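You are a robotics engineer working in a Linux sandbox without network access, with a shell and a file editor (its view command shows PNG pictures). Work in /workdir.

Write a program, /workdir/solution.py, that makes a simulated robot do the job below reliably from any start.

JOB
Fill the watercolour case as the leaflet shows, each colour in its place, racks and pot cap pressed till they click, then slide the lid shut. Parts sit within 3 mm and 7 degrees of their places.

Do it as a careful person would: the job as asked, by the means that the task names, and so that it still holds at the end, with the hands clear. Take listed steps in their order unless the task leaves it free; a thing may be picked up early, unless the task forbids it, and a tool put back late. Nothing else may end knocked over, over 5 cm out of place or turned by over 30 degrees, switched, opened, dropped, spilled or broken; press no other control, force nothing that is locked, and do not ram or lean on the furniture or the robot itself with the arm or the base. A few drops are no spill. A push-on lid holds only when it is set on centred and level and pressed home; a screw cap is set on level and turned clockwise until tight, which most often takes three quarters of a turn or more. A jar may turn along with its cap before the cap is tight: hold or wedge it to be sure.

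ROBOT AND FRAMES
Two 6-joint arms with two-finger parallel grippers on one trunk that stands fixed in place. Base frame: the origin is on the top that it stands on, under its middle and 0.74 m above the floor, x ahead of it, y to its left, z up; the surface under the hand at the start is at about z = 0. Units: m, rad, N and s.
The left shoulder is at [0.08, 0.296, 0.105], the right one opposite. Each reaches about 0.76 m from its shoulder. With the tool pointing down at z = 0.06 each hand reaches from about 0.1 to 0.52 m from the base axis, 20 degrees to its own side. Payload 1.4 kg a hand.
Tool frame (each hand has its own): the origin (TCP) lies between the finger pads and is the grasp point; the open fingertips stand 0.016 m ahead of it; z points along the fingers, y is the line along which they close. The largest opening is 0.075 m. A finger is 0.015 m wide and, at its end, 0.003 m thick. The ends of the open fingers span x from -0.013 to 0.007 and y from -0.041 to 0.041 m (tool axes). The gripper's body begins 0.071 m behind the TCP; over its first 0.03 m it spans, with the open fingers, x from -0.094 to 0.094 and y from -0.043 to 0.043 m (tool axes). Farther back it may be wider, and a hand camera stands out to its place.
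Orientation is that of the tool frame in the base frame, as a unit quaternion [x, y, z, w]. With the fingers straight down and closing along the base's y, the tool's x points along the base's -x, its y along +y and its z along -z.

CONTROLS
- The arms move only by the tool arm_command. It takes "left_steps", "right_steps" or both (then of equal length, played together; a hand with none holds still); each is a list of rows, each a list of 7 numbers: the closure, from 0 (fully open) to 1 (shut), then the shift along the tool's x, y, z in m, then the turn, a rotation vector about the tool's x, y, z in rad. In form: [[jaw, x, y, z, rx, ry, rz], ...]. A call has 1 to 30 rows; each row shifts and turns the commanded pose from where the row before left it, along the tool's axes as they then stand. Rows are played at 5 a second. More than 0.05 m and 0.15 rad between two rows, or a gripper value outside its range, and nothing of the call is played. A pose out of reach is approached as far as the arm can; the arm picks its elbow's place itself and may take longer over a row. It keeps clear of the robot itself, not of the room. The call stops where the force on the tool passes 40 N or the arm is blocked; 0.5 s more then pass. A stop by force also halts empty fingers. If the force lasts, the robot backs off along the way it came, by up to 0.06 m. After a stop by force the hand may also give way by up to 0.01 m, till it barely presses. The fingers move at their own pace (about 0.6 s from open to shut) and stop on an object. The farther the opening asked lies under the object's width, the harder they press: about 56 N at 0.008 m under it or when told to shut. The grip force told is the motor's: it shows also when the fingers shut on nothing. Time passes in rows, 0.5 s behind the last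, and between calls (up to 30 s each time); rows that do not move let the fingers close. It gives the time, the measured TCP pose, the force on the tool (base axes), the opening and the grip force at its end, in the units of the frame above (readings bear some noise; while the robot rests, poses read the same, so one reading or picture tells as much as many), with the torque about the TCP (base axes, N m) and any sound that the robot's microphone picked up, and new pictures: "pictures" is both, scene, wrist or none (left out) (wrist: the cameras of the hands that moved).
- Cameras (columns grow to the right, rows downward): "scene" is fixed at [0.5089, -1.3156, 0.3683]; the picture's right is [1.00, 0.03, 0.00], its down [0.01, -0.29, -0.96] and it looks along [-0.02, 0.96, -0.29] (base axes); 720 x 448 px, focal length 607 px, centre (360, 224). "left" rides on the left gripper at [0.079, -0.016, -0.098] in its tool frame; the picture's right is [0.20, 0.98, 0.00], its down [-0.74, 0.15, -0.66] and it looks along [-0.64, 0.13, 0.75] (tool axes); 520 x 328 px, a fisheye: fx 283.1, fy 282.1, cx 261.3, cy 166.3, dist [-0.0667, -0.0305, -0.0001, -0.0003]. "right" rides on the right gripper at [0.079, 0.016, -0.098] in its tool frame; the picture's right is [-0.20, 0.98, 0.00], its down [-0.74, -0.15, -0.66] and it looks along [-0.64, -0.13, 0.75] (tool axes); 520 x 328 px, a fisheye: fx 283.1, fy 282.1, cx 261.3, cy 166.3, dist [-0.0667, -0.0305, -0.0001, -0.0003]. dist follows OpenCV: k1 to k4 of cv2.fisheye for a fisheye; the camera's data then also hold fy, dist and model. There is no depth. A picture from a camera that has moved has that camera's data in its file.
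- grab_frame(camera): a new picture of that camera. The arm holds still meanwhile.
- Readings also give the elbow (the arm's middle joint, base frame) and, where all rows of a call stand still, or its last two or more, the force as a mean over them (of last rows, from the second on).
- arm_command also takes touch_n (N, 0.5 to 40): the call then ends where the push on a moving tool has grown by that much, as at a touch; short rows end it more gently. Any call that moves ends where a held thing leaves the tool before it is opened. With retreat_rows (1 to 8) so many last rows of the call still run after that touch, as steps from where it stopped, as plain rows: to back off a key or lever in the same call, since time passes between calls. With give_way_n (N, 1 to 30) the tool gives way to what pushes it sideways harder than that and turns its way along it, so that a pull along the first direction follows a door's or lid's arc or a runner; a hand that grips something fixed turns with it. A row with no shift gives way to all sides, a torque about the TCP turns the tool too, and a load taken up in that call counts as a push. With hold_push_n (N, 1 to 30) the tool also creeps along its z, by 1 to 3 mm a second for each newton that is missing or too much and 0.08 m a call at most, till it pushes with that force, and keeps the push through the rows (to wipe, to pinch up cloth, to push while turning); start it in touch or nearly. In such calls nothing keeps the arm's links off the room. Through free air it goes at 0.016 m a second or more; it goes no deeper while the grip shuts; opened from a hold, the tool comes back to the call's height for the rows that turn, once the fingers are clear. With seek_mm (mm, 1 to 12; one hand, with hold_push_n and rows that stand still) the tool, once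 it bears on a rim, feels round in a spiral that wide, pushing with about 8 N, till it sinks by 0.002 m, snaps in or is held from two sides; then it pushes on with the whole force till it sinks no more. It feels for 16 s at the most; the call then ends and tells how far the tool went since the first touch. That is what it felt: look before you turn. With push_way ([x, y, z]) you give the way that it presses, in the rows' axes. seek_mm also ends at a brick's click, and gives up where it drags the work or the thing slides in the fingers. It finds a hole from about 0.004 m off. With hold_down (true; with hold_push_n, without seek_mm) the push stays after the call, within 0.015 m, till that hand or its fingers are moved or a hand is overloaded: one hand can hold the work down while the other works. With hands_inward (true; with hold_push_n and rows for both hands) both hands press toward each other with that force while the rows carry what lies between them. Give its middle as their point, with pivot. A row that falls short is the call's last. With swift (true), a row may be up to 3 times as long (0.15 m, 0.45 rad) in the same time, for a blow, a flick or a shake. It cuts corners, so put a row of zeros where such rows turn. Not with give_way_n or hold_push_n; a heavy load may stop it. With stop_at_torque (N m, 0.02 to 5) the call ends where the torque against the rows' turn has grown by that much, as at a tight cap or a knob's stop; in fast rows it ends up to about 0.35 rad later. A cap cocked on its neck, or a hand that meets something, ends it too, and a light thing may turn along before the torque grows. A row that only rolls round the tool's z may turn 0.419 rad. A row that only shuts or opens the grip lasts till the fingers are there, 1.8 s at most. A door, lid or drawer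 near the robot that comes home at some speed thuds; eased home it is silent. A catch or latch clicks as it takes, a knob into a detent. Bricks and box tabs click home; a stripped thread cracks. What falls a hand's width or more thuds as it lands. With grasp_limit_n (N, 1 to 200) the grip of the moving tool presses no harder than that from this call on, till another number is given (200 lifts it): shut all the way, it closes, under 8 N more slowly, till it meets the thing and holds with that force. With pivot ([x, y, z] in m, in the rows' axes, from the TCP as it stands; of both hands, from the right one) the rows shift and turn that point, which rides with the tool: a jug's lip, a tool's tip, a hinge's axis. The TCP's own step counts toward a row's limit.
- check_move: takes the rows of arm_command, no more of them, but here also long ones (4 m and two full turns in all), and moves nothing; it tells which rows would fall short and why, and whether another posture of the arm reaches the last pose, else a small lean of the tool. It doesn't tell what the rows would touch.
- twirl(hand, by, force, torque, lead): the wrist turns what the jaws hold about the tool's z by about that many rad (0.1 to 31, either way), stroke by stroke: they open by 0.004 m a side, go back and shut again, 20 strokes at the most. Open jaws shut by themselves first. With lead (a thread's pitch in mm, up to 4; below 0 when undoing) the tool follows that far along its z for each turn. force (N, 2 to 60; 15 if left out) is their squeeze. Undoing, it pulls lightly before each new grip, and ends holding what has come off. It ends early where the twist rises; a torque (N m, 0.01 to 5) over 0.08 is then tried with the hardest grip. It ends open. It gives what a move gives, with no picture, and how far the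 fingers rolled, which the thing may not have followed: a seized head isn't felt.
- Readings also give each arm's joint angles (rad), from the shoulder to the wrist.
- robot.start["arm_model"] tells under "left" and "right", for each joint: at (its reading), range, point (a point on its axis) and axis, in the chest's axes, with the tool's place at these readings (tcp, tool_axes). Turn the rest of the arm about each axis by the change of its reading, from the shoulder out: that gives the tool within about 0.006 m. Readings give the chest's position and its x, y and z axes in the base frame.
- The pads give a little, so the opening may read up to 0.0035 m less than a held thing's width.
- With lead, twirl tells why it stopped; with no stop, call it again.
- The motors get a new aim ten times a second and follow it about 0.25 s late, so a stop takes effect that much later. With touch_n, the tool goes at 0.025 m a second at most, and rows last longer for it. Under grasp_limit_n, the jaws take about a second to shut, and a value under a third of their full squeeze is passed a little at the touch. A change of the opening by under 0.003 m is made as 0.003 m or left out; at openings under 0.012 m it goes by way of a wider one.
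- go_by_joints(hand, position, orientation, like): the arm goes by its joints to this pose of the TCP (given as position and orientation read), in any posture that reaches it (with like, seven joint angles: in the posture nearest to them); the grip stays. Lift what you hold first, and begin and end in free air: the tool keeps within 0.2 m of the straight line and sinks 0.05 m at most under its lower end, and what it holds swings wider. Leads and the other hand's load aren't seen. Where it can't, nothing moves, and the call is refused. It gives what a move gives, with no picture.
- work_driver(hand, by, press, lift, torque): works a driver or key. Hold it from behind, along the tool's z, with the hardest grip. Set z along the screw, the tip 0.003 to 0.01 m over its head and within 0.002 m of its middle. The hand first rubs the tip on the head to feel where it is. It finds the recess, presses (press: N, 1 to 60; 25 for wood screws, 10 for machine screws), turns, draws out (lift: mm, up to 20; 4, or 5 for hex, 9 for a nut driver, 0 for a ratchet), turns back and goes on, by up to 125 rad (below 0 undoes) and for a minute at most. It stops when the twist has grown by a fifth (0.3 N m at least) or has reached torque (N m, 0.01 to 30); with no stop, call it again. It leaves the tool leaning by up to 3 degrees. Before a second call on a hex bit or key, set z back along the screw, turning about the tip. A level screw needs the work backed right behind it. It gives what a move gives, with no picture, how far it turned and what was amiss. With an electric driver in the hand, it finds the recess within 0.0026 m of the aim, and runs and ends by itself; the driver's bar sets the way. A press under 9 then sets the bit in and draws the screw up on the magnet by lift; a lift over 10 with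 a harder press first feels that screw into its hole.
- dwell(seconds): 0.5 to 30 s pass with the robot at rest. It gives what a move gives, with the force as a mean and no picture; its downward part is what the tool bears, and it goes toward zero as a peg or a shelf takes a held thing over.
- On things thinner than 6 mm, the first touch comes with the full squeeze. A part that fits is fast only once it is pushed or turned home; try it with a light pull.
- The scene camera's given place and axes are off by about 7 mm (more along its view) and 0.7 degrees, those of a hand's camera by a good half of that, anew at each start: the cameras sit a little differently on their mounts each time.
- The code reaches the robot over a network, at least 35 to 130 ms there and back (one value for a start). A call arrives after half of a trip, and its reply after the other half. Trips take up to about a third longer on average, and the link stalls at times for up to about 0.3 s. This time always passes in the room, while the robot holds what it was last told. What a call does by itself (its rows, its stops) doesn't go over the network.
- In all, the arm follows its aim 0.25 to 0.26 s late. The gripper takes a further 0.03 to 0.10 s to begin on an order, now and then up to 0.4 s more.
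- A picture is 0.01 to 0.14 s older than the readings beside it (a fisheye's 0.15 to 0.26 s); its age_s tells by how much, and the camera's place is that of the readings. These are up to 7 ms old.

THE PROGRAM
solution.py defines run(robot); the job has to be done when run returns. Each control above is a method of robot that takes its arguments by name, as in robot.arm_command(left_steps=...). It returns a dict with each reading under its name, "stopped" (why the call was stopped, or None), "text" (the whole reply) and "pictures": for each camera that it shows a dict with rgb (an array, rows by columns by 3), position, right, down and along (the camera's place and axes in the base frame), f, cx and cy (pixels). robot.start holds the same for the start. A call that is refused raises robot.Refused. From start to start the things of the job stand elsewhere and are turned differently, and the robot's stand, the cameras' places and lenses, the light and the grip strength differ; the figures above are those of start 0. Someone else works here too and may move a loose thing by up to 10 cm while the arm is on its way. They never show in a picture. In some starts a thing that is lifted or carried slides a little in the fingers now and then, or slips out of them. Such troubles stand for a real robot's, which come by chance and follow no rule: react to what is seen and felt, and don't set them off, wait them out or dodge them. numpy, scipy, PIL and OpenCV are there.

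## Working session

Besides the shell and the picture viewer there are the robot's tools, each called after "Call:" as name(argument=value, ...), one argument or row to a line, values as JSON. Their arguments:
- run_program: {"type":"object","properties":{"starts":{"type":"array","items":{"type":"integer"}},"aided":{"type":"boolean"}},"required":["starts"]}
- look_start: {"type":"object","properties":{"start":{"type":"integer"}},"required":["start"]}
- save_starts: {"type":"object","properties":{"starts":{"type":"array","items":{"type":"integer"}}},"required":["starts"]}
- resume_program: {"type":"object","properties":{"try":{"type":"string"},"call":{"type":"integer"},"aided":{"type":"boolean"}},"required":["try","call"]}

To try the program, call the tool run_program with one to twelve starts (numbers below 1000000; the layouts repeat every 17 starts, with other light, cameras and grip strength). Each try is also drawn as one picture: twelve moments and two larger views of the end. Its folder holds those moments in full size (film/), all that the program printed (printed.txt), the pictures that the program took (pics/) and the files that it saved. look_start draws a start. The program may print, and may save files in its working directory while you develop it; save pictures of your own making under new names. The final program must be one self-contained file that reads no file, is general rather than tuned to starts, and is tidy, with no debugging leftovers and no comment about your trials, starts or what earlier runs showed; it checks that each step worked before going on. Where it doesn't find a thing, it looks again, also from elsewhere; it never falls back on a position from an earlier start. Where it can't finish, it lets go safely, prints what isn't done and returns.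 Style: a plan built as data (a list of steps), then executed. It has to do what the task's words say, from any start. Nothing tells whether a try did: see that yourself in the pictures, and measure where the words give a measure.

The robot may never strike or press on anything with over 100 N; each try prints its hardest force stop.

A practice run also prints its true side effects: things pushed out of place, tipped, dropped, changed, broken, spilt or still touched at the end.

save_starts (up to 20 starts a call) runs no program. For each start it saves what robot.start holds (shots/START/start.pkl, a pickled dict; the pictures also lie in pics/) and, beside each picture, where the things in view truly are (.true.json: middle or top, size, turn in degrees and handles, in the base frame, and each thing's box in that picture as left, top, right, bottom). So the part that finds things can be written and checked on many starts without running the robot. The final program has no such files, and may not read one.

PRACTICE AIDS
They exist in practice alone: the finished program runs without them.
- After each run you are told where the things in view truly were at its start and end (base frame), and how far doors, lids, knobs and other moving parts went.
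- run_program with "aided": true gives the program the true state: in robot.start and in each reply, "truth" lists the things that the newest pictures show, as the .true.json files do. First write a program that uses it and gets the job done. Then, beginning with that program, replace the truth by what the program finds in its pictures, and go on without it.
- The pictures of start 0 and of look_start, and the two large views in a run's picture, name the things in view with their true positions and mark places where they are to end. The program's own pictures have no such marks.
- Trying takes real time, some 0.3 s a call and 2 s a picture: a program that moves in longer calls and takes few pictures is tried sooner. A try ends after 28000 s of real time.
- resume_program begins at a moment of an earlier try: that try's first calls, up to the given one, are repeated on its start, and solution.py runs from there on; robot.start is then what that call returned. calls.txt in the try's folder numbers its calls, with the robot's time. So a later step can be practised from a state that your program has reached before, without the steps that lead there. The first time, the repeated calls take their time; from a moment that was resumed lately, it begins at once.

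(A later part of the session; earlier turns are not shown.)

```bash
cd /workdir && cat src/l_worker.py src/m_plan.py
```

```text
# ---------------------------------------------------------------- the steps of the job

NUDGE_HEIGHT = 0.030
# For a part in its seat: the least share of its edges that show, and how far beside and over the seat it may seem, in mm.
SEATED = {"pan": (0.4, 2, 3.2), "rack": (0.65, 1.5, 2.5), "well": (0.75, 1.6, 2.5), "pot": (0.5, 1.6, 2.5),
          "cap": (0.4, 2.2, 4), "brush": (0.3, 5, 8)}


@dataclass
class Step:
    name: str
    action: object          # the Worker's method that does the step
    kind: Kind = None
    way: object = None      # the Worker's method that leads the part in
    seat: tuple = None      # in the case, in mm
    rim: float = 0.0        # how far over the seat the edge lies that the part has to pass, in mm
    colour: str = None

    @property
    def T(self):
        return pose(MM * np.array(self.seat))


def entries(step):
    """The ways to lead a pan into its seat with one corner first, each as poses in the case, and their worth.

    The tilted part comes down beside its place till it touches, sweeps level till its low corner
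    meets the seat's corner, and sinks. The last pose is the one that the corner then has.
    """
    half, dip = step.kind.half, min(step.rim + 0.3, 3.8)
    ways, worths = [], []
    for x, y, offset in zip(*combinations((1, -1), (1, -1), (-7.5, -5, -2.5))):
        corner, side = half * (x, y, 0), unit(np.array([x, y, 0]))
        drop = 0.54 * MM * dip * np.cross(UP, corner / half ** 2)
        stations = ((offset, 22, 1), (offset, 4, 1), (offset, -dip - 2, 1), (2, -dip - 2, 1), (7, -dip - 3.5, 1),
                    (5.5, -dip - 5.5, 1), (1, -dip - 5, 0), (0, -dip, 1))
        ways.append([step.T @ pose(corner + MM * (a * side + (step.rim + z) * UP)) @ rot(lean * drop) @ pose(-corner)
                     for a, z, lean in stations])
        worths.append(-0.0008 * offset)
    return np.array(ways), np.array(worths)


class Worker(Handler):
    def __init__(self, robot):
        super().__init__(robot)
        self.done = {}      # by the name of each step that is done, the part that it seated
        self.due = 0        # how many clicks should have been heard
        self.misfits = []   # the steps whose part seemed to sit well and yet didn't click

    @property
    def clicks(self):
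        return sum(arm.clicks for arm in self.arms)

    def look_over(self, step):
        self.survey()

    def part_for(self, step):
        """The loose part that a step needs; a pan whose paint doesn't show will do till that is seen."""
        room = self.room
        for last_look in (False, True):
            parts = [part for part in room.parts if part.kind is step.kind and part.seat is None and part.colour in (step.colour, None)]
            if parts:
                return min(parts, key=lambda part: norm(part.middle - room.case.middle) if part.colour == step.colour else 2 - part.score)
            if last_look:
                raise Trouble(f"the {step.name} was not found")
            self.search()

    def install(self, step):
        """Bring a part to its seat, by way of drags and regrasps where needed."""
        room = self.room
        self.press_home()
        for _ in range(12):
            part, seat, fitters = self.part_for(step), None, self.hands
            if part.colour == step.colour:
                if part.kind is LID_KIND:
                    fitters = self.make_room(room.boards[1].drags > 0 or remoteness(room, self.hands, LID_KIND, part.T) > AWKWARD)
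                    if not fitters:
                        raise Trouble("there is no room for the lid")
                elif step.name not in self.misfits and (seat := self.seat_under(part, step)) is not None:
                    return self.fix(part, seat)
                seat = room.case.T @ step.T
            move = first_move(room, self.hands, part, seat, fitters)
            if (move is None or awkward(room, part, move)) and self.bring_nearer(part):
                continue
            if move is None:
                room.phantoms.append((part.kind, part.middle))
                room.parts.remove(part)
                raise Trouble(f"the {step.name} is out of reach")
            note("==", step.name, move.arm.name, move.last, "cost %.1f r %.2f" % (move.cost, norm(part.middle - move.arm.root * (1, 1, 0))),
                 "tilt %.0f>%.0f" % (tilt_of(move.start @ move.grasp.T @ DOWN) / DEG, tilt_of(move.end @ move.grasp.shut @ DOWN) / DEG),
                 "w %.0f c %.1f" % (move.grasp.width / MM, move.grasp.cost))
            if not self.approach(part, move):
                continue
            self.take(part, move)
            if move.last:
                return self.insert(move.arm, step, inv(seat) @ move.end)
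            if move.grasp.by_rim:
                self.put_away(move.arm)
            else:
                self.put(part, move)
        raise Trouble(f"the {step.name} could not be brought home")

    def seat_under(self, part, step):
        """Of a step's equal seats, the one that a part is seen to sit in already; None if it lies elsewhere."""
        found = inv(self.room.case.T) @ part.T
        seat = min(step.T @ part.kind.symmetry, key=lambda seat: norm(between(seat, found)[3:]))
        off = between(seat, found)
        near = norm(off[:3]) < 0.008 and norm(off[3:]) < 0.5
        return seat if near and self.confirm(self.viewer(part.middle), part, seat, []) else None

    def fix(self, part, seat):
        part.seat = seat
        self.room.put_case(self.room.case.T)
        self.due += part.kind in CLICKING_KINDS
        return part

    def insert(self, arm, step, equal):
        """Lead a held part into its seat, turned by one of its symmetries."""
        room, part = self.room, arm.held
        step.way(self, arm, step, equal, self.go(arm, hover(room.case.T @ step.T @ equal @ inv(arm.hold))))
        views = [self.draw_back(arm)]
        if part.kind is LID_KIND:
            return part
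        if self.confirm(arm, part, step.T @ equal, views):
            return self.fix(part, step.T @ equal)
        room.parts.remove(part)
        raise Trouble(f"the {step.name} is not to be seen in its seat")

    def confirm(self, arm, part, seat, views):
        """Look from more and more sides till a part is seen to sit in a seat, nudging a round one; False if it doesn't sit."""
        least, beside, over = SEATED[part.kind.name]
        for nudges_left in (2, 1, 0):
            for _ in range(4 - len(views)):
                views += filter(None, [self.look_round(arm, part.middle, views)])
                score, off = self.seen_off(part.kind, seat, self.aligned(views))
                if len(views) > 1 and score > least and norm(off[:2]) < MM * beside and off[2] < MM * over:
                    return True
            if not (nudges_left and part.kind.round and score > 0.3 and 0.001 < norm(off[:2]) < 0.009 and self.nudge(arm, part, seat, off)):
                return False
            views = [self.room.look(arm)]

    def seen_off(self, kind, seat, views):
        """How well aligned views show a part's top about in a seat, and how far off it they show it."""
        wanted = self.room.case.T @ seat
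        rows, shifts, scores = [np.diag([0.3, 0.3, 0.1])], [np.zeros(3)], []
        for view in views:
            found = fit(view, kind.upper_wire, wanted, (0.003, 0.003, 0.0002, 0.005, 0.005, 0.03), (10, 7, 4, 3, 2),
                        paint_at(view, kind, wanted), hidden=self.room.behind_walls)
            if found.count >= 12:
                ray = apply(wanted, kind.middle + kind.half * UP) - view.eye
                rows.append(found.score * np.c_[np.eye(2), -ray[:2] / ray[2]])
                shifts.append(found.score * (found.T - wanted)[:2, 3])
                scores.append(found.score)
        off = np.linalg.lstsq(np.vstack(rows), np.concatenate(shifts), rcond=None)[0]
        note("SITS", kind.name, np.round(scores, 2).tolist(), off / MM, truth(kind.name, apply(seat, kind.middle) / MM))
        return np.mean(scores or 0), off

    def nudge(self, arm, part, seat, off):
        """Push a round part that leans out of its seat back in with the shut fingers; False if there is no room for them."""
        room, side, way = self.room, unit(off * (1, 1, 0)), norm(off[:2]) + 0.007
        point = apply(room.case.T, np.r_[seat[:2, 3], NUDGE_HEIGHT]) + (part.kind.half[0] + way) * side
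        tools = np.vstack(rot_z(heading(side) + np.pi / 2 + HALF_TURN)[:, None] @ rot_y(FROM_ABOVE * DEG) @ DOWN)
        tools = pose(point) @ tools @ pose(-fingertip(tools))
        costs = tool_costs(room, arm, tools, 0, room.boxes([part]))
        note("== nudge", off / MM, "cost %.1f" % costs.min())
        if not np.isfinite(costs.min()):
            return False
        arm.opening, start = 0, inv(room.case.T) @ tools[costs.argmin()]
        start = self.spot_case(self.go(arm, hover(room.case.T @ start))) @ start
        arm.glide(hover(start, 0.02), start, pace=0.008)
        arm.glide(pose(-way * side) @ start, pace=0.004)
        note("nudged", between(pose(-way * side) @ start, arm.tool), arm.force)
        arm.glide(start, hover(start), still=2)
        return True

    def seated_off(self, arm, step, equal, case):
        """By a picture, the nudge from a seat to the held part."""
        view = self.room.look(arm)
        self.spot_held(arm, view)
        with suppress(Trouble):
            case = self.spot_case(view, 0.003)
        off = between(np.eye(4), inv(case @ step.T) @ view.tool @ arm.hold @ inv(equal))
        note("OFF", off, arm.force, truth(step.kind.name, np.array(step.seat) + step.kind.middle / MM))
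        return off

    def corner_in(self, arm, step, equal, view):
        """Draw a rack's low corner over the floor till it catches in the corner of its shallow recess, and lay the rack flat."""
        y = -np.sign(step.seat[1])
        for attempt, x in enumerate((1, -1) * 3):
            self.spot_held(arm, view)
            case = self.spot_case(view)
            seat, corner = case @ step.T, step.kind.half * (x, y, 0)

            def lead(station, lean, *forces, **options):
                """Bring the corner to a station, in mm toward the recess's corner, with forces that way."""
                T = pose(corner + MM * np.multiply(station, (x, y, 1))) @ rot(lean * DEG * np.array([-8 * y, 4 * x, 0])) @ pose(-corner)
                arm.glide(seat @ T @ equal @ inv(arm.hold), point=apply(arm.hold @ inv(equal), corner),
                          forces=np.multiply(forces or [NO_FORCE], (x, y, 1)) @ seat[:3, :3].T, **options)

            lead((-5, -7, 24), 1, still=0)
            lead((-5, -7, 6), 1, still=0)
            lead((-5, -7, 0), 1, NO_FORCE, (0, 0, -1), pace=0.003)
            lead((1, -6, 0), 1, (0.85, 0, -1), pace=0.002, still=0)
            lead((1, 1, 0), 1, (0.85, 0.85, -1), pace=0.002)
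            lead((0.5, 0.5, 0), 0, (0.25, 0.25, -1.4), pace=0.004, still=2)
            if np.abs(self.seated_off(arm, step, equal, case)[:2]).max() < 0.0013 + 0.0004 * attempt:
                return self.let_go(arm, arm.grasp.width + 0.011)
            view = self.draw_back(arm)
        raise Trouble(f"the {step.name} would not go in")

    def tilt_in(self, arm, step, equal, view):
        """Lead a pan into its cell with one corner first."""
        room, part, tried = self.room, arm.held, np.zeros(12)
        for attempt in range(4):
            self.spot_held(arm, view)
            case = self.spot_case(view)
            ways, worths = entries(step)
            ways = case @ ways @ equal @ inv(arm.hold)
            load = np.c_[apply(arm.hold, part.kind.rim), np.zeros(len(part.kind.rim))]
            boxes = [box for box in room.boxes([part]) if (box[0][2, 3] + MM * box[2][2]) > MM * (step.seat[2] + step.rim + 1.5)]
            q = inverse(arm.root, ways)
            gaps = [room.clearance(arm, q[:, [0, 1, 2, -1]], arm.gap, None, boxes).min(1) + 0.002,
                    room.low_gap(placed(ways[:, :3], load), boxes).min(1) - 0.0015]
            gaps = np.where(arm.slack(q).min(1) > 0.01, np.min(gaps, 0), -1)
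            best = (np.minimum(gaps, 0.004) + 0.1 * gaps + 2 * np.minimum(gaps, 0) - (gaps < -0.002) + worths - 0.0015 * tried).argmax()
            note("ways", best, "%.1f" % (gaps[best] / MM))
            if gaps[best] < -0.002:
                break
            way = ways[best, :-1]
            tried[best - best % 3:][:3] += 1
            arm.glide(*way[:2], still=0)
            arm.glide(way[2], pace=0.006)
            arm.glide(*shift(z=between(way[2], arm.tool)[2] + 0.0003) @ way[3:5], pace=0.005)
            arm.glide(*way[5:], pace=0.008, still=2)
            off = self.seated_off(arm, step, equal, case)
            if norm(off[:2]) < (0.0035 if off[2] < 0.0025 else 0.002) and off[2] < 0.004 + 0.001 * attempt:
                return self.let_go(arm, arm.grasp.width + 0.011)
            view = self.draw_back(arm)
        raise Trouble(f"the {step.name} would not go in")

    def nudge_in(self, arm, step, equal, view):
        """Set a round part down a little beside its seat, where it tips in, and sweep it home with one finger."""
        room, opening = self.room, arm.grasp.width + 0.008
        self.spot_held(arm, view)
        case = self.spot_case(view)
        tool = case @ step.T @ equal @ arm.grasp.shut
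        bottom = tool @ arm.hold
        lowest = np.r_[bottom[:2, 3], apply(bottom, step.kind.rim)[:, 2].min()]
        down = pose(apply(case @ step.T, MM * step.rim * UP) - lowest) @ tool
        level_with = shift(z=apply(case, NUDGE_HEIGHT * UP)[2] - apply(down, TIP)[:, 2].min()) @ down
        aside, past = {WELL_KIND: (0.003, 0.0105), POT_KIND: (0.003, 0.0085), CAP_KIND: (0.0022, 0.0085)}[step.kind]
        sweeps = np.array([[pose(a * sign * tool[:3, 1]) @ T for a, T in ((-aside, down), (-aside, level_with), (past, level_with))]
                           for sign in (1, -1)])
        boxes = room.boxes([arm.held] + [part for part in room.parts if part.kind is HOLDERS.get(step.kind)])
        gaps = room.clearance(arm, inverse(arm.root, sweeps), opening, None, boxes).min(1)
        note("sweeps", gaps / MM)
        down, start, end = sweeps[gaps.argmax()]
        bias = 0.0018 * unit((down[:3, 3] - arm.root) * (1, 1, 0))     # the hand draws in as it bears down
        arm.glide(*(pose(MM * (z * UP + x * case[:3, 0])) @ down for x, z in ((-4, 32), (-3, 20))), pace=0.008, still=0)
        for attempt in range(4):
            arm.glide(pose(bias + 0.008 * UP) @ down, pose(bias - 0.003 * UP) @ down, pace=0.008, still=2)
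            miss = (apply(down, PAD) - apply(arm.tool, PAD)) * (1, 1, 0)
            note("down", between(down, arm.tool), miss / MM)
            if norm(miss) < 0.4 * aside + 0.0003 * (attempt + 1):
                break
            bias += 0.8 * miss
        self.let_go(arm, opening)
        note("open", truth(step.kind.name, np.array(step.seat) + step.kind.middle / MM))
        arm.glide(start, end, shift(z=0.003) @ level_with, pace=0.005)

    def lay_in(self, arm, step, equal, view):
        """Lower the brush past the end wall, line it up in its forks, push it up to that wall and lay it down."""
        forks = MM * np.array([[-69, 0, 0], [68, 0, 0]])
        self.spot_held(arm, view)
        seat = self.spot_case(view) @ step.T

        def tools(*stations):
            return [seat @ shift(MM * x, 0, MM * z) @ equal @ inv(arm.hold) for x, z in stations]

        arm.glide(*tools((10, 33), (10, 15)), still=2)
        for attempt in range(8):
            with suppress(Trouble):
                seat = self.spot_case(self.room.look(arm)) @ step.T
            arm.glide(*tools((6, 12), (3, 7), (0, 3)), pace=0.006, still=2)
            off = apply(inv(seat) @ arm.tool @ arm.hold @ inv(equal), forks) - forks
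            note("lay", off.ravel() / MM, truth("brush", step.seat), arm.force)
            if np.abs(off[:, 1]).max() < 0.0015 + 0.0002 * attempt:
                break
            arm.glide(shift(z=0.01) @ arm.tool, still=2)
        else:
            raise Trouble("the brush would not line up with its forks")
        arm.glide(*tools((-12, 3), (-11, 0)), pace=0.006)
        self.let_go(arm, arm.grasp.width + 0.008)

    def press(self, part):
        """Press on a seated part with the shut fingers, harder and harder, till it clicks."""
        room, options, clicks = self.room, [], self.clicks
        point = apply(part.T, MM * np.array([CELL_PITCH / 2 * (part.kind is RACK_KIND), 0, 0]))
        point[2] = room.support(point[None], 0.004)[0]
        for arm in self.hands:
            tools = pose(point) @ rot_z(heading(point - arm.root)) @ SLANTS
            tools = tools @ pose(-fingertip(tools))
            costs = tool_costs(room, arm, shift(z=0.003) @ tools, 0, room.furniture())
            options.append((costs.min() + 0.5 * (arm is not self.busy), arm, inv(room.case.T) @ tools[costs.argmin()]))
        _, arm, touch = min(options, key=lambda option: option[0])
        arm.opening = 0
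        touch = self.spot_case(self.go(arm, hover(room.case.T @ touch))) @ touch
        arm.glide(hover(touch, 0.012), shift(z=-0.001) @ touch)
        for force in (6, 12, 17, 22, 28):
            if self.clicks <= clicks:
                arm.push(-force * UP, pace=0.01, still=2)
                note("press", force, between(touch, arm.tool), arm.force, arm.reply.get("heard"))
        arm.push(NO_FORCE, pace=0.01)
        arm.glide(hover(touch), still=2)
        note("PRESSED", truth(part.kind.name, apply(part.seat, part.kind.middle) / MM))

    def press_home(self):
        """Press the racks and the cap, the nearest first, while a click is due; False if it doesn't come."""
        parts = [part for part in self.room.parts if part.kind in CLICKING_KINDS and part.seat is not None]
        for part in sorted(parts, key=lambda part: norm(part.middle - self.busy.tool[:3, 3])):
            if self.clicks < self.due:
                self.press(part)
        heard, self.due = self.clicks >= self.due, min(self.clicks, self.due)
        return heard

    def click(self, step):
        """Press the part that was put in last; without a click it has to be put in anew."""
        if not self.press_home():
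            name, part = self.done.popitem()
            part.seat = None
            self.misfits.append(name)
            raise Trouble("there was no click")

    def thread_in(self, arm, step, equal, view):
        """Feel one corner of the lid into its groove, swing the other in after it, and slide the lid half way."""
        room, lid = self.room, arm.held

        def tool_at(*station):
            return case @ lid_at(*station) @ inv(hold)

        def lead(*stations, forces=(NO_FORCE,), **options):
            """Lead the lid through stations with forces in the case's axes; gives where its corner is, as lid_at counts."""
            tools = [tool_at(*station) for station in stations]
            arm.glide(*tools, point=apply(hold, LID_CORNER), forces=forces @ case[:3, :3].T, **options)
            corner = apply(inv(case) @ arm.tool @ hold, LID_CORNER) / MM - GROOVE[0] * UP
            note("lead", np.array(stations[-1][:3]), corner, truth("lid"), arm.force)
            return corner

        for _ in range(4):
            self.spot_held(arm, view)
            case, hold = room.case.T, arm.hold @ inv(equal)
            arm.glide(hover(tool_at(20)), pace=0.025, still=2)
            case = self.spot_case(room.look(arm))
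            lead((116, LID[1], 22), pace=0.025, still=0)
            on_walls = lead((116, LID[1], 2, 0, 0, -2), forces=(NO_FORCE, -UP), pace=0.008, still=2)
            case = case @ shift(z=MM * (on_walls[2] + GROOVE[0] - CASE_HEIGHT))
            lead((116, LID[1], 18), (140, 56, 18, 8, 1))
            beside, bias = np.array([117, 60, 4.5, 8, 0.5]), np.zeros(5)
            for _ in range(4):
                miss = beside[:3] - lead(beside + bias + (4, -6, 6, 0, 0), beside + bias, pace=0.006)
                if np.abs(miss).max() < 1.2:
                    break
                bias[:3] += miss
            lead(bias + (117, 65, 4.5, 8, 0.5), forces=(NO_FORCE, (0, 1.5, 0)), pace=0.003)
            lead(bias + (117, 66, -2, 8, 0.5), forces=((0, 1.5, 0), (0, 1.5, -1.2)), pace=0.001)
            lead(bias + (117, 69, 0, 3, 0.5), forces=((0, 1.5, -1),), pace=0.002)
            before = lead(bias + (114, 69, 0, 0, 0.3), forces=((0, 1, -0.5),), pace=0.001)[0]
            x, y, z = lead(bias + (104, 69, 0, -1, 0.3), forces=((0, 1, -0.5),), pace=0.001)
            if x < np.clip(before - 4.5, 112, 115) and abs(z) < 3:
                stations = [(ahead, y - 1, z + 0.5) for ahead in range(80, -41, -20)]
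                able = arm.slack(inverse(arm.root, np.array([hover(tool_at(*station)) for station in stations]))) > 0.03
                x, y, z = lead(*stations[:max(1, np.cumprod(able).sum())], pace=0.01)
                rise = lead((x, y, z + 8), pace=0.004, still=2)[2] - lead((x, y, z - 2), pace=0.004, still=2)[2]
                note("RISE %.1f" % rise)
                if rise < 5:
                    lid.seat = lid_at(x) @ equal
                    return self.let_go(arm, arm.grasp.opening)
            lead((140, y - 2, z + 1), pace=0.008)
            view = self.draw_back(arm)
        raise Trouble("the lid would not enter its grooves")

    def spot_lid(self, lid):
        """By a picture, the lid's pose in the case, which it may have pushed along."""
        room = self.room
        view = self.look_round(self.busy, lid.middle, []) or room.look(self.busy)

        def filled_case(eye, up):
            return np.vstack([case_wire(eye)] + [part.seated_wire(eye) for part in room.parts if part.kind in (WELL_KIND, CAP_KIND)])

        case, found = (fit(view, wire, sweep(view, wire, T, (0.14, 0.012), 4, 0.1), CASE_DOUBT, (6, 4, 2.5))
                       for T, wire in ((room.case.T, filled_case), (lid.T, lid_wire)))
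        seen = inv(case.T) @ found.T
        note("LID", between(LID_SHUT, seen), truth("lid"), "%.2f %.2f" % (case.score, found.score))
        if min(case.score, found.score) < 0.48 or abs(seen[1, 3]) > 0.005 or seen[0, 3] < LID_SHUT[0, 3] - 0.007:
            raise Trouble("the lid is not to be seen in its grooves")
        lid.seat = shift(seen[0, 3] - LID_SHUT[0, 3]) @ LID_SHUT @ rot_z(np.round(yaw_of(seen) / np.pi) * np.pi)
        room.put_case(case.T)

    def shut(self, step):
        """Slide the lid along its grooves till a picture shows it home."""
        room = self.room
        lid = next(part for part in room.parts if part.kind is LID_KIND)
        for attempt in range(5):
            self.spot_lid(lid)
            short = lid.seat[0, 3] - LID_SHUT[0, 3]
            if short < 0.0005 * attempt:
                return lid
            path = shift(-np.linspace(0, short + 0.008, 3 + int(short / 0.012))) @ lid.seat
            lid.T = self.slide(lid, room.case.T @ path, 1.5)
            self.busy.glide(hover(self.busy.tool, 0.015), hover(self.busy.tool))
        raise Trouble("the lid would not shut")

    def tidy(self, step):
        """Slide the lid's board back to where it stood, if it was drawn up."""
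        board = self.room.boards[1]
        while board.drags and np.abs(between(board.T, self.home) / (0.022, 0.022, 1, 1, 1, 0.25)).max() > 1:
            if board.drags > 9:
                raise Trouble("the board could not be put back")
            self.move_board(board, slide(board.T, self.home))

    def rest(self, step):
        for arm in sorted(self.hands, key=lambda arm: arm is not self.busy):
            self.room.travel(arm, self.room.parked(arm))

    def give_up(self):
        """Put down what is held, if need be on what lies under it, and take the hands away."""
        with suppress(Exception):
            self.recover(everywhere=False)
        for arm in self.hands:
            if arm.held is not None:
                points = apply(arm.tool @ arm.hold, arm.held.kind.rim)
                with suppress(Exception):
                    arm.glide(shift(z=(self.room.support(points, 0) - points[:, 2]).max()) @ arm.tool, still=2)
                with suppress(Exception):
                    self.let_go(arm, arm.grasp.opening)
                    self.draw_back(arm)
        with suppress(Exception):
            self.rest(None)


# ---------------------------------------------------------------- the job, in the leaflet's order

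PLAN = [
    Step("look over the bench", Worker.look_over),
    Step("warm rack", Worker.install, RACK_KIND, Worker.corner_in, (*RACK_SEATS[0], 11), 2),
    Step("click the warm rack", Worker.click),
    Step("cool rack", Worker.install, RACK_KIND, Worker.corner_in, (*RACK_SEATS[1], 11), 2),
    Step("click the cool rack", Worker.click),
    *(Step(f"{colour} pan", Worker.install, PAN_KIND, Worker.tilt_in,
           (RACK_SEATS[k // 5][0] + CELL_PITCH * (k % 5 - 2), RACK_SEATS[k // 5][1], 14), 7, colour)
      for k, colour in enumerate(PAINTS)),
    Step("inner well", Worker.install, WELL_KIND, Worker.nudge_in, (*WELL_SEATS[0], 12.4), 6),
    Step("outer well", Worker.install, WELL_KIND, Worker.nudge_in, (*WELL_SEATS[1], 12.4), 6),
    Step("pot", Worker.install, POT_KIND, Worker.nudge_in, (*POT_SEAT, 12.4), 6),
    Step("pot cap", Worker.install, CAP_KIND, Worker.nudge_in, (*POT_SEAT, 30.4), 6),
    Step("click the pot cap", Worker.click),
    Step("brush", Worker.install, BRUSH_KIND, Worker.lay_in, (-41.3, 0, 31), 4),
    Step("lid", Worker.install, LID_KIND, Worker.thread_in, (CASE_LENGTH + LID[0], 0, CASE_HEIGHT)),
    Step("shut the lid", Worker.shut),
    Step("put the board back", Worker.tidy),
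    Step("take the hands away", Worker.rest),
]
TRIES = 12


def work(worker):
    """Do the first step that isn't done, over and over, till none is left or one has failed too often."""
    failures, troubled = Counter(), False
    while (steps := [step for step in PLAN if step.name not in worker.done]) and failures[steps[0].name] < TRIES:
        step = steps[0]
        try:
            if troubled:
                worker.recover(everywhere=failures[step.name] % 3 == 2)
            note("STEP", step.name, None if troubled else checkpoint(worker, "s%d" % PLAN.index(step)))
            worker.done[step.name], troubled = step.action(worker, step), False
        except Exception as trouble:
            note("EXC", "" if isinstance(trouble, Trouble) else traceback.format_exc(limit=-3))
            print(f"{step.name}: {trouble}")
            note("TROUBLE", step.name, trouble, checkpoint(worker, "t%d" % sum(failures.values())))
            failures[step.name] += 1
            troubled = True
    return steps


def run(robot):
    worker = Worker(robot)
    left = work(worker)
    if left:
        worker.give_up()
    print("Not done: " + ", ".join(step.name for step in left) if left else "The case is filled and shut.")
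```

```bash
cd /workdir && cat src/g_room.py src/f_parts.py
```

```text
# ---------------------------------------------------------------- the room and ways through it

WALL = 0.17
SLATS = [((13, y - 4, 0), (113, y + 4, 14)) for y in (75, -75)]
BRUSH_RESTS = [((-57, y - 3, 0), (-39, y + 3, 13.5)) for y in (55, -48)]
PRONGS = [((x - 2, y - 3, 0), (x + 2, y + 3, 20)) for x in (-55, -41) for y in (55, -48)]
FORKS = [((x - 3, -7.5, 0), (x + 3, 7.5, 34)) for x in (-110, 26.5)]
UPRIGHT, FOLDED, TUCKED = np.array([[0, -0.15, 1.7, 1.3, 0, 0], [0, -0.75, 2.15, 1.2, 0, 0], [0, -0.72, 1.2, 1.4, 0, 0]])
HEADROOM = 0.02


def moved(arm, q, way):
    """Angles near q that shift the tool by about a way."""
    J = jacobian(arm.root, q, forward(arm.root, q)[:3, 3]) * np.array([1, 1, 1, 0.15, 0.15, 0.15])[:, None]
    q = q + J.T @ np.linalg.solve(J @ J.T + 0.0005 * np.eye(6), np.r_[way, 0, 0, 0])
    return np.clip(q, JOINT_LOW + arm.bend(q) + 0.02, JOINT_HIGH + arm.bend(q) - 0.02)


class Room:
    """What is known to stand where, and how clear of it an arm stays."""

    def __init__(self, arms, bench):
        self.arms, self.bench = arms, bench
        self.leaflet, self.leaflet_doubt = bench, (0.035, 0.15)
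        self.wall = WALL - 0.08     # till the bench has been measured
        self.boards, self.case, self.parts = [], None, []
        self.mishaps = []       # the tool's poses at troubles, to be shunned
        self.phantoms = []      # the kinds and places of parts that a close look didn't find
        self.lost = []          # parts as they were last seen, that haven't turned up since
        self.carried = []       # parts that have been in a hand
        self.random = np.random.default_rng(0)

    def other(self, arm):
        return self.arms[1 - self.arms.index(arm)]

    def bodies(self, arm, q):
        """Balls round the parts of the robot that may stand in the way of an arm's camera."""
        return np.vstack([MAST_BALLS, arm_balls(arm.root, q)[0], self.other(arm).balls()])

    def look(self, arm):
        return arm.look(self.bodies(arm, arm.q))

    def put_case(self, T):
        self.case.T = level(T)
        for part in self.parts:
            if part.seat is not None:
                part.T = self.case.T @ part.seat

    def missing(self, kind):
        return kind.count - sum(part.kind is kind for part in self.parts)

    def vacant(self, part):
        """Whether a part could be where it seems to be, and not in another one or in a wall of the case."""
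        others = [other for other in self.parts if other.kind is not LID_KIND
                  and not (other.kind is HOLDERS.get(part.kind) and other.seat is not None)]
        balls = placed(inv(self.case.T) @ part.T, part.kind.balls)
        depth = max((balls[:, 3] - box_distance(balls[:, :3], *MM * np.array(wall))).max() for wall in CASE_WALLS[:4])
        return depth < 0.0035 and not any(part.overlaps(other) for other in others)

    def bears(self, part):
        """Whether a part in the case lies on something, and not in a seated pan."""
        points = apply(part.T, part.kind.surface)
        gaps = [box_distance(apply(inv(pan.T), points) - pan.kind.middle, -pan.kind.half, pan.kind.half).min()
                for pan in self.parts if pan.kind is PAN_KIND and pan.seat is not None]
        return min(gaps, default=0) > -0.0035 and (points[:, 2] - self.support(points, 0.003)).min() < 0.006

    def name_paints(self):
        for pan, name in match_paints(self.parts)[0].items():
            pan.colour = name

    def behind_walls(self, points, eye):
        return behind(apply(inv(self.case.T), points), apply(inv(self.case.T), eye), CASE_WALLS[:4])

    def ground(self, points, soft=0.001, grow=0.0):
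        """The height of the table or board under points."""
        half = MM * np.array(BOARD_SIZE) + grow
        beside = [box_distance(apply(inv(board.T), points)[..., :2], -half, half) for board in self.boards]
        return MM * BOARD_HEIGHT * ramp(np.min(beside, 0), soft, -soft)

    def furniture(self):
        """The boards and the case as boxes: a pose, and a low and a high corner in mm."""
        if self.case is None:
            return [(self.bench, (-600, -750, 0), (0, 750, CASE_HEIGHT))]
        return ([(board.T, *board.kind.boxes[0]) for board in self.boards]
                + [(self.boards[1].T, *box) for box in SLATS + BRUSH_RESTS]
                + [(self.case.T, *box) for box in CASE_WALLS + FORKS])

    def boxes(self, skip=()):
        prongs = [(board.T, *box) for board in self.boards[1:] for box in PRONGS]
        return self.furniture() + prongs + [(part.T, *box) for part in self.parts if part not in skip for box in part.kind.boxes]

    def support(self, points, grow):
        """The height of what lies under points, loose parts aside, with each thing grown a little."""
        heights = np.zeros(len(points))
        for T, low, high in self.furniture() + [(part.T, *part.kind.boxes[0]) for part in self.parts if part.seat is not None]:
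            over = box_distance(apply(inv(T), points)[:, :2], MM * np.array(low[:2]), MM * np.array(high[:2])) < grow
            heights[over] = np.maximum(heights[over], T[2, 3] + MM * high[2])
        return heights

    def settled(self, kind, T, grow=0.0):
        """The pose in which a part comes to rest if let down from the level pose T."""
        points = apply(T, kind.surface)
        points = points[points[:, 2] < points[:, 2].min() + 0.0008]
        support = self.support(points, grow)
        middle, slope = apply(T, kind.middle), np.zeros(2)
        for step in (0.07, 0.012, 0.002):
            slopes = slope + step * np.c_[(*combinations(around(6, 1), around(6, 1)),)]
            lifts = (support - points[:, 2] - slopes @ (points - middle)[:, :2].T).max(1)
            best = (lifts + 0.0005 * norm(slopes)).argmin()
            slope = slopes[best]
        return pose(middle + lifts[best] * UP) @ rot((slope[1], -slope[0], 0)) @ pose(-middle) @ T

    def low_gap(self, balls, boxes):
        """The gap between balls and the table with these boxes on it, as far as it is small."""
        gaps = balls[..., 2] - balls[..., 3]
        low = gaps < MM * CASE_HEIGHT + 2 * HEADROOM
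        near, least = balls[low], gaps[low]
        for T, *corners in boxes if len(near) else ():
            corners = MM * np.array(corners)
            centre, size = apply(T, corners.mean(0)), norm(corners[1] - corners[0]) / 2 + 2 * HEADROOM
            close = norm(near[:, :2] - centre[:2]) - near[:, 3] < size
            gap = box_distance(apply(inv(T), near[close, :3]), *corners) - near[close, 3]
            least[close] = np.minimum(least[close], gap)
        gaps[low] = least
        return gaps.min(-1)

    def plan_gap(self, poses, outline, boxes):
        """Seen from above, how far an outline at each pose stays from boxes, the robot, the leaflet and the table's edge."""
        depth, width = np.array(self.leaflet_doubt) / MM
        boxes = boxes + [(pose(arm.root), *upright(*FOOT / MM)) for arm in self.arms] + [(np.eye(4), *upright(70, 70, 0))]
        boxes.append((self.leaflet, (-depth, -LEAFLET_WIDTH - width, 0), (300, LEAFLET_WIDTH + width, 0)))
        gaps, size = np.full(len(poses), 2 * HEADROOM), norm(outline).max() + 2 * HEADROOM
        for T, low, high, sign in [(*box, 1) for box in boxes] + [(self.bench, (-570, -700), (WALL / MM, 700), -1)]:
            def gap(points):
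                return sign * box_distance(points[..., :2], MM * np.array(low[:2]), MM * np.array(high[:2]))
            near = (gaps > -0.03) & (gap(apply(inv(T), poses[:, :3, 3])) < size)
            gaps[near] = np.minimum(gaps[near], in_batches(lambda some: gap(apply(inv(T) @ some, outline)).min(-1), poses[near], 1000))
        return gaps

    def high_gap(self, balls):
        """The gap between balls and the leaflet, the wall and the camera mast."""
        x, y, z = np.moveaxis(apply(inv(self.leaflet), balls[..., :3]), -1, 0)
        (back, top), (depth, width) = MM * np.array(LEAFLET_TOP), self.leaflet_doubt
        leaflet = np.max([(z * back - x * top) / np.hypot(back, top) - depth, np.abs(y) - MM * LEAFLET_WIDTH - width, z - top - depth], 0)
        wall = self.wall - apply(inv(self.bench), balls[..., :3])[..., 0]
        return np.minimum((np.minimum(leaflet, wall) - balls[..., 3]).min(-1), ball_gap(balls, MAST_BALLS))

    def clearance(self, arm, q, gap, load=None, boxes=None, planning=False):
        """How clear of everything an arm is at each of the angles q, with load as balls in the tool frame."""
        upper, fore, tool = arm_balls(arm.root, q)
        balls = hand_balls(arm.side, gap) if load is None else np.vstack([load, hand_balls(arm.side, gap)])
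        hand = placed(tool, balls)
        whole = np.concatenate([hand[..., ::2, :], hand[..., -1:, :], fore, upper[..., 3:, :]], -2)
        other = self.other(arm)
        other = other.outline(self.parked(other) if planning else other.q)
        return np.min([self.low_gap(np.concatenate([hand, fore[..., -2:, :]], -2), self.boxes([arm.held]) if boxes is None else boxes),
                       self.high_gap(whole), ball_gap(whole, other) - 0.035,
                       2 * arm.self_gap(q, gap), 0.7 * arm.slack(q)], 0)

    def way_out(self, arm, q, length):
        """The shift of the tool, upward or aslant, that gets an arm clearest from some angles."""
        ways = length * unit(UP + np.vstack([0 * UP, *apply(rot_z(np.arange(8) * np.pi / 4), np.outer((0.5, 1.2), (1, 0, 0)))]))
        paths = np.array([np.linspace(q, moved(arm, q, way), 7) for way in ways])
        gaps = np.minimum(self.clearance(arm, paths, arm.gap, arm.load), np.linspace(0.004, 0.03, 7))
        return ways[(gaps.mean(1) + 0.008 * ways[:, 2] / length).argmax()]

    def route(self, arm, goal):
        """Angles that lead to goal with headroom, which is less only near the ends; short steps where it is small."""
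        start, random = arm.q, self.random
        gap = max(arm.gap, arm.opening)
        boxes = self.boxes([arm.held]) + [(self.bench, (-600, -750, 0), (0, 750, CASE_HEIGHT - 15))]    # the case may be anywhere

        def paced(vias):
            path = [start, *vias, goal]
            legs = [np.linspace(a, b, 3 + int(40 * np.abs(a - b) @ (0.7, 0.6, 0.5, 0.3, 0.3, 0.15))) for a, b in zip(path, path[1:])]
            q = np.vstack(legs)
            if arm.slack(q).min() < min(0.01, arm.slack(start)):
                return None
            gaps = self.clearance(arm, q, gap, arm.load, boxes)
            needed = [gaps[end] - 0.002 + 0.03 * np.abs(q - q[end]).max(1) for end in (0, -1)]
            if np.any(gaps < np.minimum(np.min(needed, 0), HEADROOM)):
                return None
            poses = forward(arm.root, q)
            steps = between(poses[:-1], poses[1:])
            lengths = np.max([norm(steps[:, :3]), 0.3 * norm(steps[:, 3:]), 0.3 * np.abs(np.diff(q, axis=0)).max(1)], 0)
            rows = np.r_[0, np.cumsum(lengths / np.clip(0.8 * gaps[1:], 0.01, 0.037))]
            return np.transpose([np.interp(np.linspace(0, rows[-1], int(rows[-1]) + 2)[1:], rows, angles) for angles in q.T])

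        def folded(q, like):
            return np.r_[q[0], like[1:5], q[5]]

        tries = [[]]
        for way in [height * UP for height in (0.02, 0.045, 0.08, 0.13)] + [self.way_out(arm, start, 0.05)]:
            a, b = moved(arm, start, way), moved(arm, goal, way)
            tries += [[a], [b], [a, b]]
        ends = [(start, goal), [moved(arm, q, self.way_out(arm, q, 0.06)) for q in (start, goal)]]
        for like in [TUCKED] * (self.case is None) + [posture(0.3, 0.17, 8), posture(0.17, 0.16, 5), FOLDED, TUCKED]:
            for first, last in ends:
                a, b = folded(first, like), folded(last, like)
                tries += [[first, *vias, last] for vias in ([a], [b], [a, b])]
        for count in [1] * 30 + [2] * 120 + [3] * 60:
            yaws = np.sort(random.uniform(min(start[0], goal[0]) - 0.6, max(start[0], goal[0]) + 0.6, count))
            first, last = ends[random.integers(2)]
            tries.append([first, *(np.r_[yaw, random.choice([FOLDED, TUCKED, posture(random.uniform(0.16, 0.4), 0.17, 8)])[1:5],
                                         random.choice([start[5], goal[5], random.uniform(-2, 2)])]
                                   for yaw in yaws[::1 if goal[0] > start[0] else -1]), last])
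        for vias in tries:
            if (path := paced(vias)) is not None:
                return path
        raise Shortfall(f"the {arm.name} arm has no free way")

    def travel(self, arm, goal, **options):
        for last_try in (False, False, True):
            with suppress(() if last_try else Shortfall):
                arm.sync()
                return arm.follow(self.route(arm, goal), **options)

    def parked(self, arm):
        """The angles that turn an arm away from the other one, folded over its base if there is little room."""
        yaws = np.outer(arm.side * np.array([1.5, 1.8, 2.1, 2.4, 1.1, 0.7, 0.3, 0, -0.4, -0.8]), np.eye(6)[0])
        goals = np.vstack([UPRIGHT + yaws[:5], TUCKED + yaws])
        return goals[np.argmax([min(self.high_gap(arm.outline(q)), 4 * HEADROOM) + 0.05 * q[1] for q in goals])]


# ---------------------------------------------------------------- the parts and how to find them

# Tones on a scale on which the table has TABLE_TONE.
TABLE_TONE = 12
PAINTS = {"yellow": (17.3, 16, 8.1), "orange": (17.1, 12.1, 7.2), "red": (14.7, 8.2, 8.4), "pink": (17.1, 13, 15),
          "purple": (11.5, 8.9, 13.2), "blue": (8, 9.8, 15.4), "teal": (7.8, 13.8, 14.5), "green": (8.6, 13.1, 8.3),
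          "brown": (11.4, 9.4, 8.1), "black": (8.6, 8.5, 8.5)}
TOP_TONES = {"pan": (15.5, 15.3, 15.5), "rack": (13.9, 13.8, 14.1), "well": (13.2, 13.1, 13.2), "pot": (11.9, 12, 12.3),
             "cap": (7.5, 9.6, 13.8), "brush": (13, 8.3, 8.5)}


def unlike(tone, colour):
    """The squared distance of a tone from a colour, in units of what shade, which deepens it, and glare do to it."""
    seen, wanted = np.log(tone), np.log(colour)
    light = seen.mean(-1) - wanted.mean()
    hue = wanted - wanted.mean()
    off = seen - wanted - light[..., None]
    deeper = off @ unit(hue)
    return (((light + 0.05) / np.where(light < -0.05, 0.2, 0.14)) ** 2 + (norm(off) ** 2 - deeper ** 2) / 0.03 ** 2
            + ((deeper + 0.6 * norm(hue) * light) / (0.025 + 0.2 * norm(hue))) ** 2)


def match_paints(parts):
    """All different paints for the loose pans whose paint was seen, and how unlike these are in all."""
    pans = [part for part in parts if part.paints and part.seat is None]
    names = [name for name in PAINTS if not any(part.colour == name for part in parts if part.seat is not None)]
    costs = np.reshape([np.minimum(unlike(pan.paints, PAINTS[name]), 60).mean() for pan in pans for name in names], (len(pans), len(names)))
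    rows, columns = linear_sum_assignment(costs)
    return {pans[row]: names[column] for row, column in zip(rows, columns)}, costs[rows, columns].sum()


def upright(x, y, z):
    return (-x, -y, 0), (x, y, z)


def bars(x, y, low, high, rungs):
    """The corners of each bar of a level, ladder-like frame given in mm."""
    ends = [((-x, side), (x, side)) for side in (y, -y)] + [((rung, -y), (rung, y)) for rung in np.linspace(-x, x, rungs)]
    return [MM * box_corners((*np.subtract(a, 1.5), low), (*np.add(b, 1.5), high)) for a, b in ends]


class Kind:
    """A sort of part: its wire, its boxes in mm, the turns that leave it the same and the ways it can lie."""

    def __init__(self, name, count, wire, boxes, symmetry, turns=(), patch=None, propped=0, weight=0.0, outline=None, warmth=0, mouth=None):
        self.name, self.count, self.wire, self.boxes, self.symmetry = name, count, wire, boxes, symmetry
        self.patch = patch          # where its paint shows, in mm: half length, half width, height
        self.propped = propped      # how high over the board it is laid out
        self.weight = weight        # in N, where it matters
        self.outline, self.warmth = outline, warmth     # a large thing's wire against the table, and the sign of its colour
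        self.mouth = mouth          # the inner radius of a hollow part's open end, in mm
        self.round = len(symmetry) > 2 and symmetry[1, 2, 2] == 1
        low, high = MM * np.array(boxes[0])
        self.middle, self.half = (low + high) / 2, (high - low) / 2
        self.overturn = pose(self.middle) @ OVER @ pose(-self.middle)
        self.corners = MM * np.vstack([box_corners(*box) for box in boxes])
        self.surface = np.c_[(*combinations(*(np.linspace(a, b, np.clip(int((b - a) / 0.001), 2, 45)) for a, b in zip(low, high))),)]
        self.surface = self.surface[box_distance(self.surface, low, high) > -1e-6]
        if self.round:
            self.surface = self.surface[norm(self.surface[:, :2]) <= high[0]]
        self.rim = np.vstack([ring(high[0] / MM, z, ANY) if self.round else loop(rectangle(*high[:2] / MM, z), ANY, 5)
                              for z in (low[2] / MM, high[2] / MM)])[:, :3]
        self.rests = [shift(z=-apply(turn @ pose(-self.middle), self.corners)[:, 2].min()) @ turn @ pose(-self.middle)
                      for turn in (np.eye(4), *turns)]
        radius = self.half.min()
        centres = combinations(*(np.linspace(a + radius, b - radius, 1 + int(np.ceil((b - a - 2 * radius) / 0.03 - 1e-6)))
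                                 for a, b in zip(low, high)))
        self.balls = np.c_[(*centres, np.full(len(centres[0]), radius))]

    def upper_wire(self, eye, up=UP):
        """The wire without the low edges of a tall part, which a seat may hide."""
        wire = self.wire(eye, up)
        return wire[wire[:, 2] > self.middle[2] + 0.002] if self.half[2] > 0.006 and up[2] > 0.7 else wire


HALF_TURN, ALL_ROUND = np.array([0, np.pi]), np.arange(24) * 15 * DEG
ON_SIDE, ON_END, OVER = rot_y(np.pi / 2), rot_x(np.pi / 2), rot_y(np.pi)
PAN_KIND = Kind("pan", 10, pan_wire, [upright(10, 15, 14)], rot_z(HALF_TURN), (ON_SIDE, ON_END, OVER), (6, 10, 13))
RACK_KIND = Kind("rack", 2, rack_wire, [upright(*RACK)], rot_z(HALF_TURN))
WELL_KIND = Kind("well", 2, well_wire, [upright(16, 16, 17)], rot_z(ALL_ROUND), (ON_SIDE,), mouth=WELL_MOUTH)
POT_KIND = Kind("pot", 1, pot_wire, [upright(19, 19, 24)], rot_z(ALL_ROUND), (ON_SIDE,))
CAP_KIND = Kind("cap", 1, cap_wire, [upright(21.2, 21.2, 9)], rot_z(ALL_ROUND), (ON_SIDE,), (11, 11, 9), mouth=18.5)
BRUSH_KIND = Kind("brush", 1, brush_wire, [((-80, -4.5, -4.5), (80, 4.5, 4.5))], rot_x(ALL_ROUND), (), (35, 1, 3), 7.5)
LID_KIND = Kind("lid", 1, lid_wire, [upright(*LID), upright(*HANDLE)], rot_z(HALF_TURN), propped=7, weight=1.8)
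CASE_KIND = Kind("case", 1, case_wire, [upright(CASE_LENGTH, CASE_WIDTH, CASE_HEIGHT)], rot_z([0]), outline=case_outline, warmth=1)
BOARD_KIND = Kind("board", 2, board_wire, [upright(*BOARD_SIZE, BOARD_HEIGHT)], rot_z([0]), outline=board_outline, warmth=-1)
LARGE_KINDS, CLICKING_KINDS = (LID_KIND, CASE_KIND, BOARD_KIND), (RACK_KIND, CAP_KIND)
HOLDERS = {PAN_KIND: RACK_KIND, CAP_KIND: POT_KIND}
WHITE_BARS = {RACK_KIND: bars(RACK[0] - 1.5, RACK[1] - 1.5, CELL_FLOOR, RACK[2], 6), LID_KIND: bars(*LID_BAND, 0, LID[2], 2)}
LOOK_ALIKES = ((LID_KIND,), (RACK_KIND,), (BRUSH_KIND,), (CAP_KIND,), (WELL_KIND, POT_KIND), (PAN_KIND,))


@dataclass(eq=False)
class Part:
    kind: Kind
    T: np.ndarray
    score: float = 0.0
    tone: np.ndarray = None     # of its upper face, when it was found
    paints: list = field(default_factory=list)      # the tones that a pan's paint was seen in
    colour: str = None          # of that paint
    seat: np.ndarray = None     # its pose in the case, once it is there
    drags: int = 0              # how often it has been dragged

    @property
    def middle(self):
        return apply(self.T, self.kind.middle)

    def seated_wire(self, eye):
        """Its upper edges in the case's frame, as far as an eye sees them over the walls."""
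        wire = self.kind.upper_wire(apply(inv(self.seat), eye))
        wire = np.c_[apply(self.seat, wire[:, :3]), wire[:, 3:6] @ self.seat[:3, :3].T, wire[:, 6]]
        return wire[~behind(wire[:, :3], eye, CASE_WALLS[:4])]

    def covers(self, other, margin=0.0):
        """Whether the middle of another thing lies within this one's outline."""
        return box_distance(apply(inv(self.T), other.middle)[:2], -self.kind.half[:2], self.kind.half[:2]) < margin

    def among(self, parts, by_count=True):
        """Whether this part, as it was seen before, is one of these: by its place, its paint, or since all of its kind are there."""
        alike = [other for other in parts if other.kind is self.kind]
        return by_count and len(alike) == self.kind.count or any(
            norm(other.middle - self.middle) < 0.03 or self.colour and other.colour == self.colour for other in alike)

    def overlaps(self, other):
        if abs(self.middle[2] - other.middle[2]) > sum(np.abs(part.T[2, :3]) @ part.kind.half for part in (self, other)) / 2:
            return False
        axes = 2 if other.seat is None else 3      # a part may lean on a seated one
        return any(box_distance(apply(inv(a.T), b.middle) - a.kind.middle, -a.kind.half, a.kind.half) < 0.9 * b.kind.half[:axes].min()
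                   for a, b in ((self, other), (other, self)))


def paint_at(view, kind, T):
    """The tone of a part's paint if it lies at T, or None where that doesn't show."""
    if kind.patch is None:
        return None
    if kind is not BRUSH_KIND and apply(inv(T), view.eye)[2] < MM * kind.patch[2] + 0.2 * norm(view.eye - T[:3, 3]):
        return None
    x, y = combinations(np.linspace(-1, 1, 5), np.linspace(-1, 1, 5))
    pixels = view.project(apply(T, MM * np.c_[x, y, 1 + 0 * x] * kind.patch))
    shown = view.sees(pixels)
    return np.median(sample(view.tone, pixels[shown]), 0) if shown.sum() > 5 else None


def summits(plan, least):
    """The row and column of each local maximum that is high enough, the highest first."""
    rows, columns = np.nonzero((plan == cv2.dilate(plan, np.ones((9, 9)))) & (plan > least))
    return sorted(zip(rows, columns), key=lambda spot: -plan[spot])


class Mosaic:
    """Several views merged into a plan of the edges, and of what is blue, at a height over the ground."""
    STEP, WAYS = 0.0015, 12

    def __init__(self, views, ground, low, high, height):
        x, y = np.meshgrid(*(np.arange(a, b, self.STEP) for a, b in zip(low, high)))
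        self.points = np.dstack([x, y, ground(np.dstack([x, y, 0 * x]), 0.01) + height])
        edges, (self.seen, self.blue) = np.zeros(x.shape + (2,), np.float32), np.zeros((2, *x.shape), np.float32)
        for view in views:
            rows, columns = np.nonzero(worth(view, self.points[::8, ::8]) > 0.01)
            if len(rows) == 0:
                continue
            window = tuple(slice(max(0, 8 * i.min() - 8), 8 * i.max() + 8) for i in (rows, columns))
            weight = cv2.erode(np.float32(worth(view, self.points[window])), np.ones((3, 3)))
            plan = sample(view.tone, view.project(self.points[window]))
            gx, gy = (cv2.Sobel(plan, cv2.CV_32F, *order, scale=1 / 8) for order in ((1, 0), (0, 1)))
            tensor = np.dstack([(gx * gx - gy * gy).mean(2), 2 * (gx * gy).mean(2), (gx * gx + gy * gy).mean(2)])
            tensor = cv2.GaussianBlur(tensor, (0, 0), 0.9)
            edges[window] += tensor[..., :2] * (weight / (tensor[..., 2] + 0.16 ** 2))[..., None]
            self.seen[window] += weight
            self.blue[window] += weight * ramp(warmth(plan), -0.5, -0.8)
        edges /= self.seen[..., None] + 0.01
        angles = 2 * np.pi * np.arange(self.WAYS) / self.WAYS
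        self.maps = [np.pad(edges @ np.float32([-np.cos(a), -np.sin(a)]), 100) for a in angles]

    def peaks(self, wire, period):
        """The level poses that best fit a wire seen from above, the best first."""
        wire = wire[np.linspace(0, len(wire) - 1, min(len(wire), 56)).astype(int)]
        height, width = self.seen.shape
        best, turn = np.full((height, width), -1, np.float32), np.zeros((height, width))
        for yaw in np.arange(0, period + 1e-6, np.clip(0.003 / norm(wire[:, :2]).max(), 0.035, 0.17)):
            spots = np.round(apply(rot_z(yaw), wire[:, :3]) / self.STEP).astype(int) + 100
            ways = np.round((np.arctan2(wire[:, 4], wire[:, 3]) + yaw) * self.WAYS / np.pi).astype(int) % self.WAYS
            total = np.zeros((height, width), np.float32)
            for (u, v, _), way in zip(spots, ways):
                total += self.maps[way][v:v + height, u:u + width]
            turn[total > best] = yaw
            np.maximum(best, total, out=best)
        return [pose(self.points[spot]) @ rot_z(turn[spot]) for spot in summits(best / len(wire), 0.17)[:80]]

    def blue_spots(self):
        """The middles of wide blue things, the widest first."""
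        share = cv2.GaussianBlur(self.blue / (self.seen + 0.01), (0, 0), 8)
        return [pose(self.points[spot]) for spot in summits(share, 0.35)[:4]]
```

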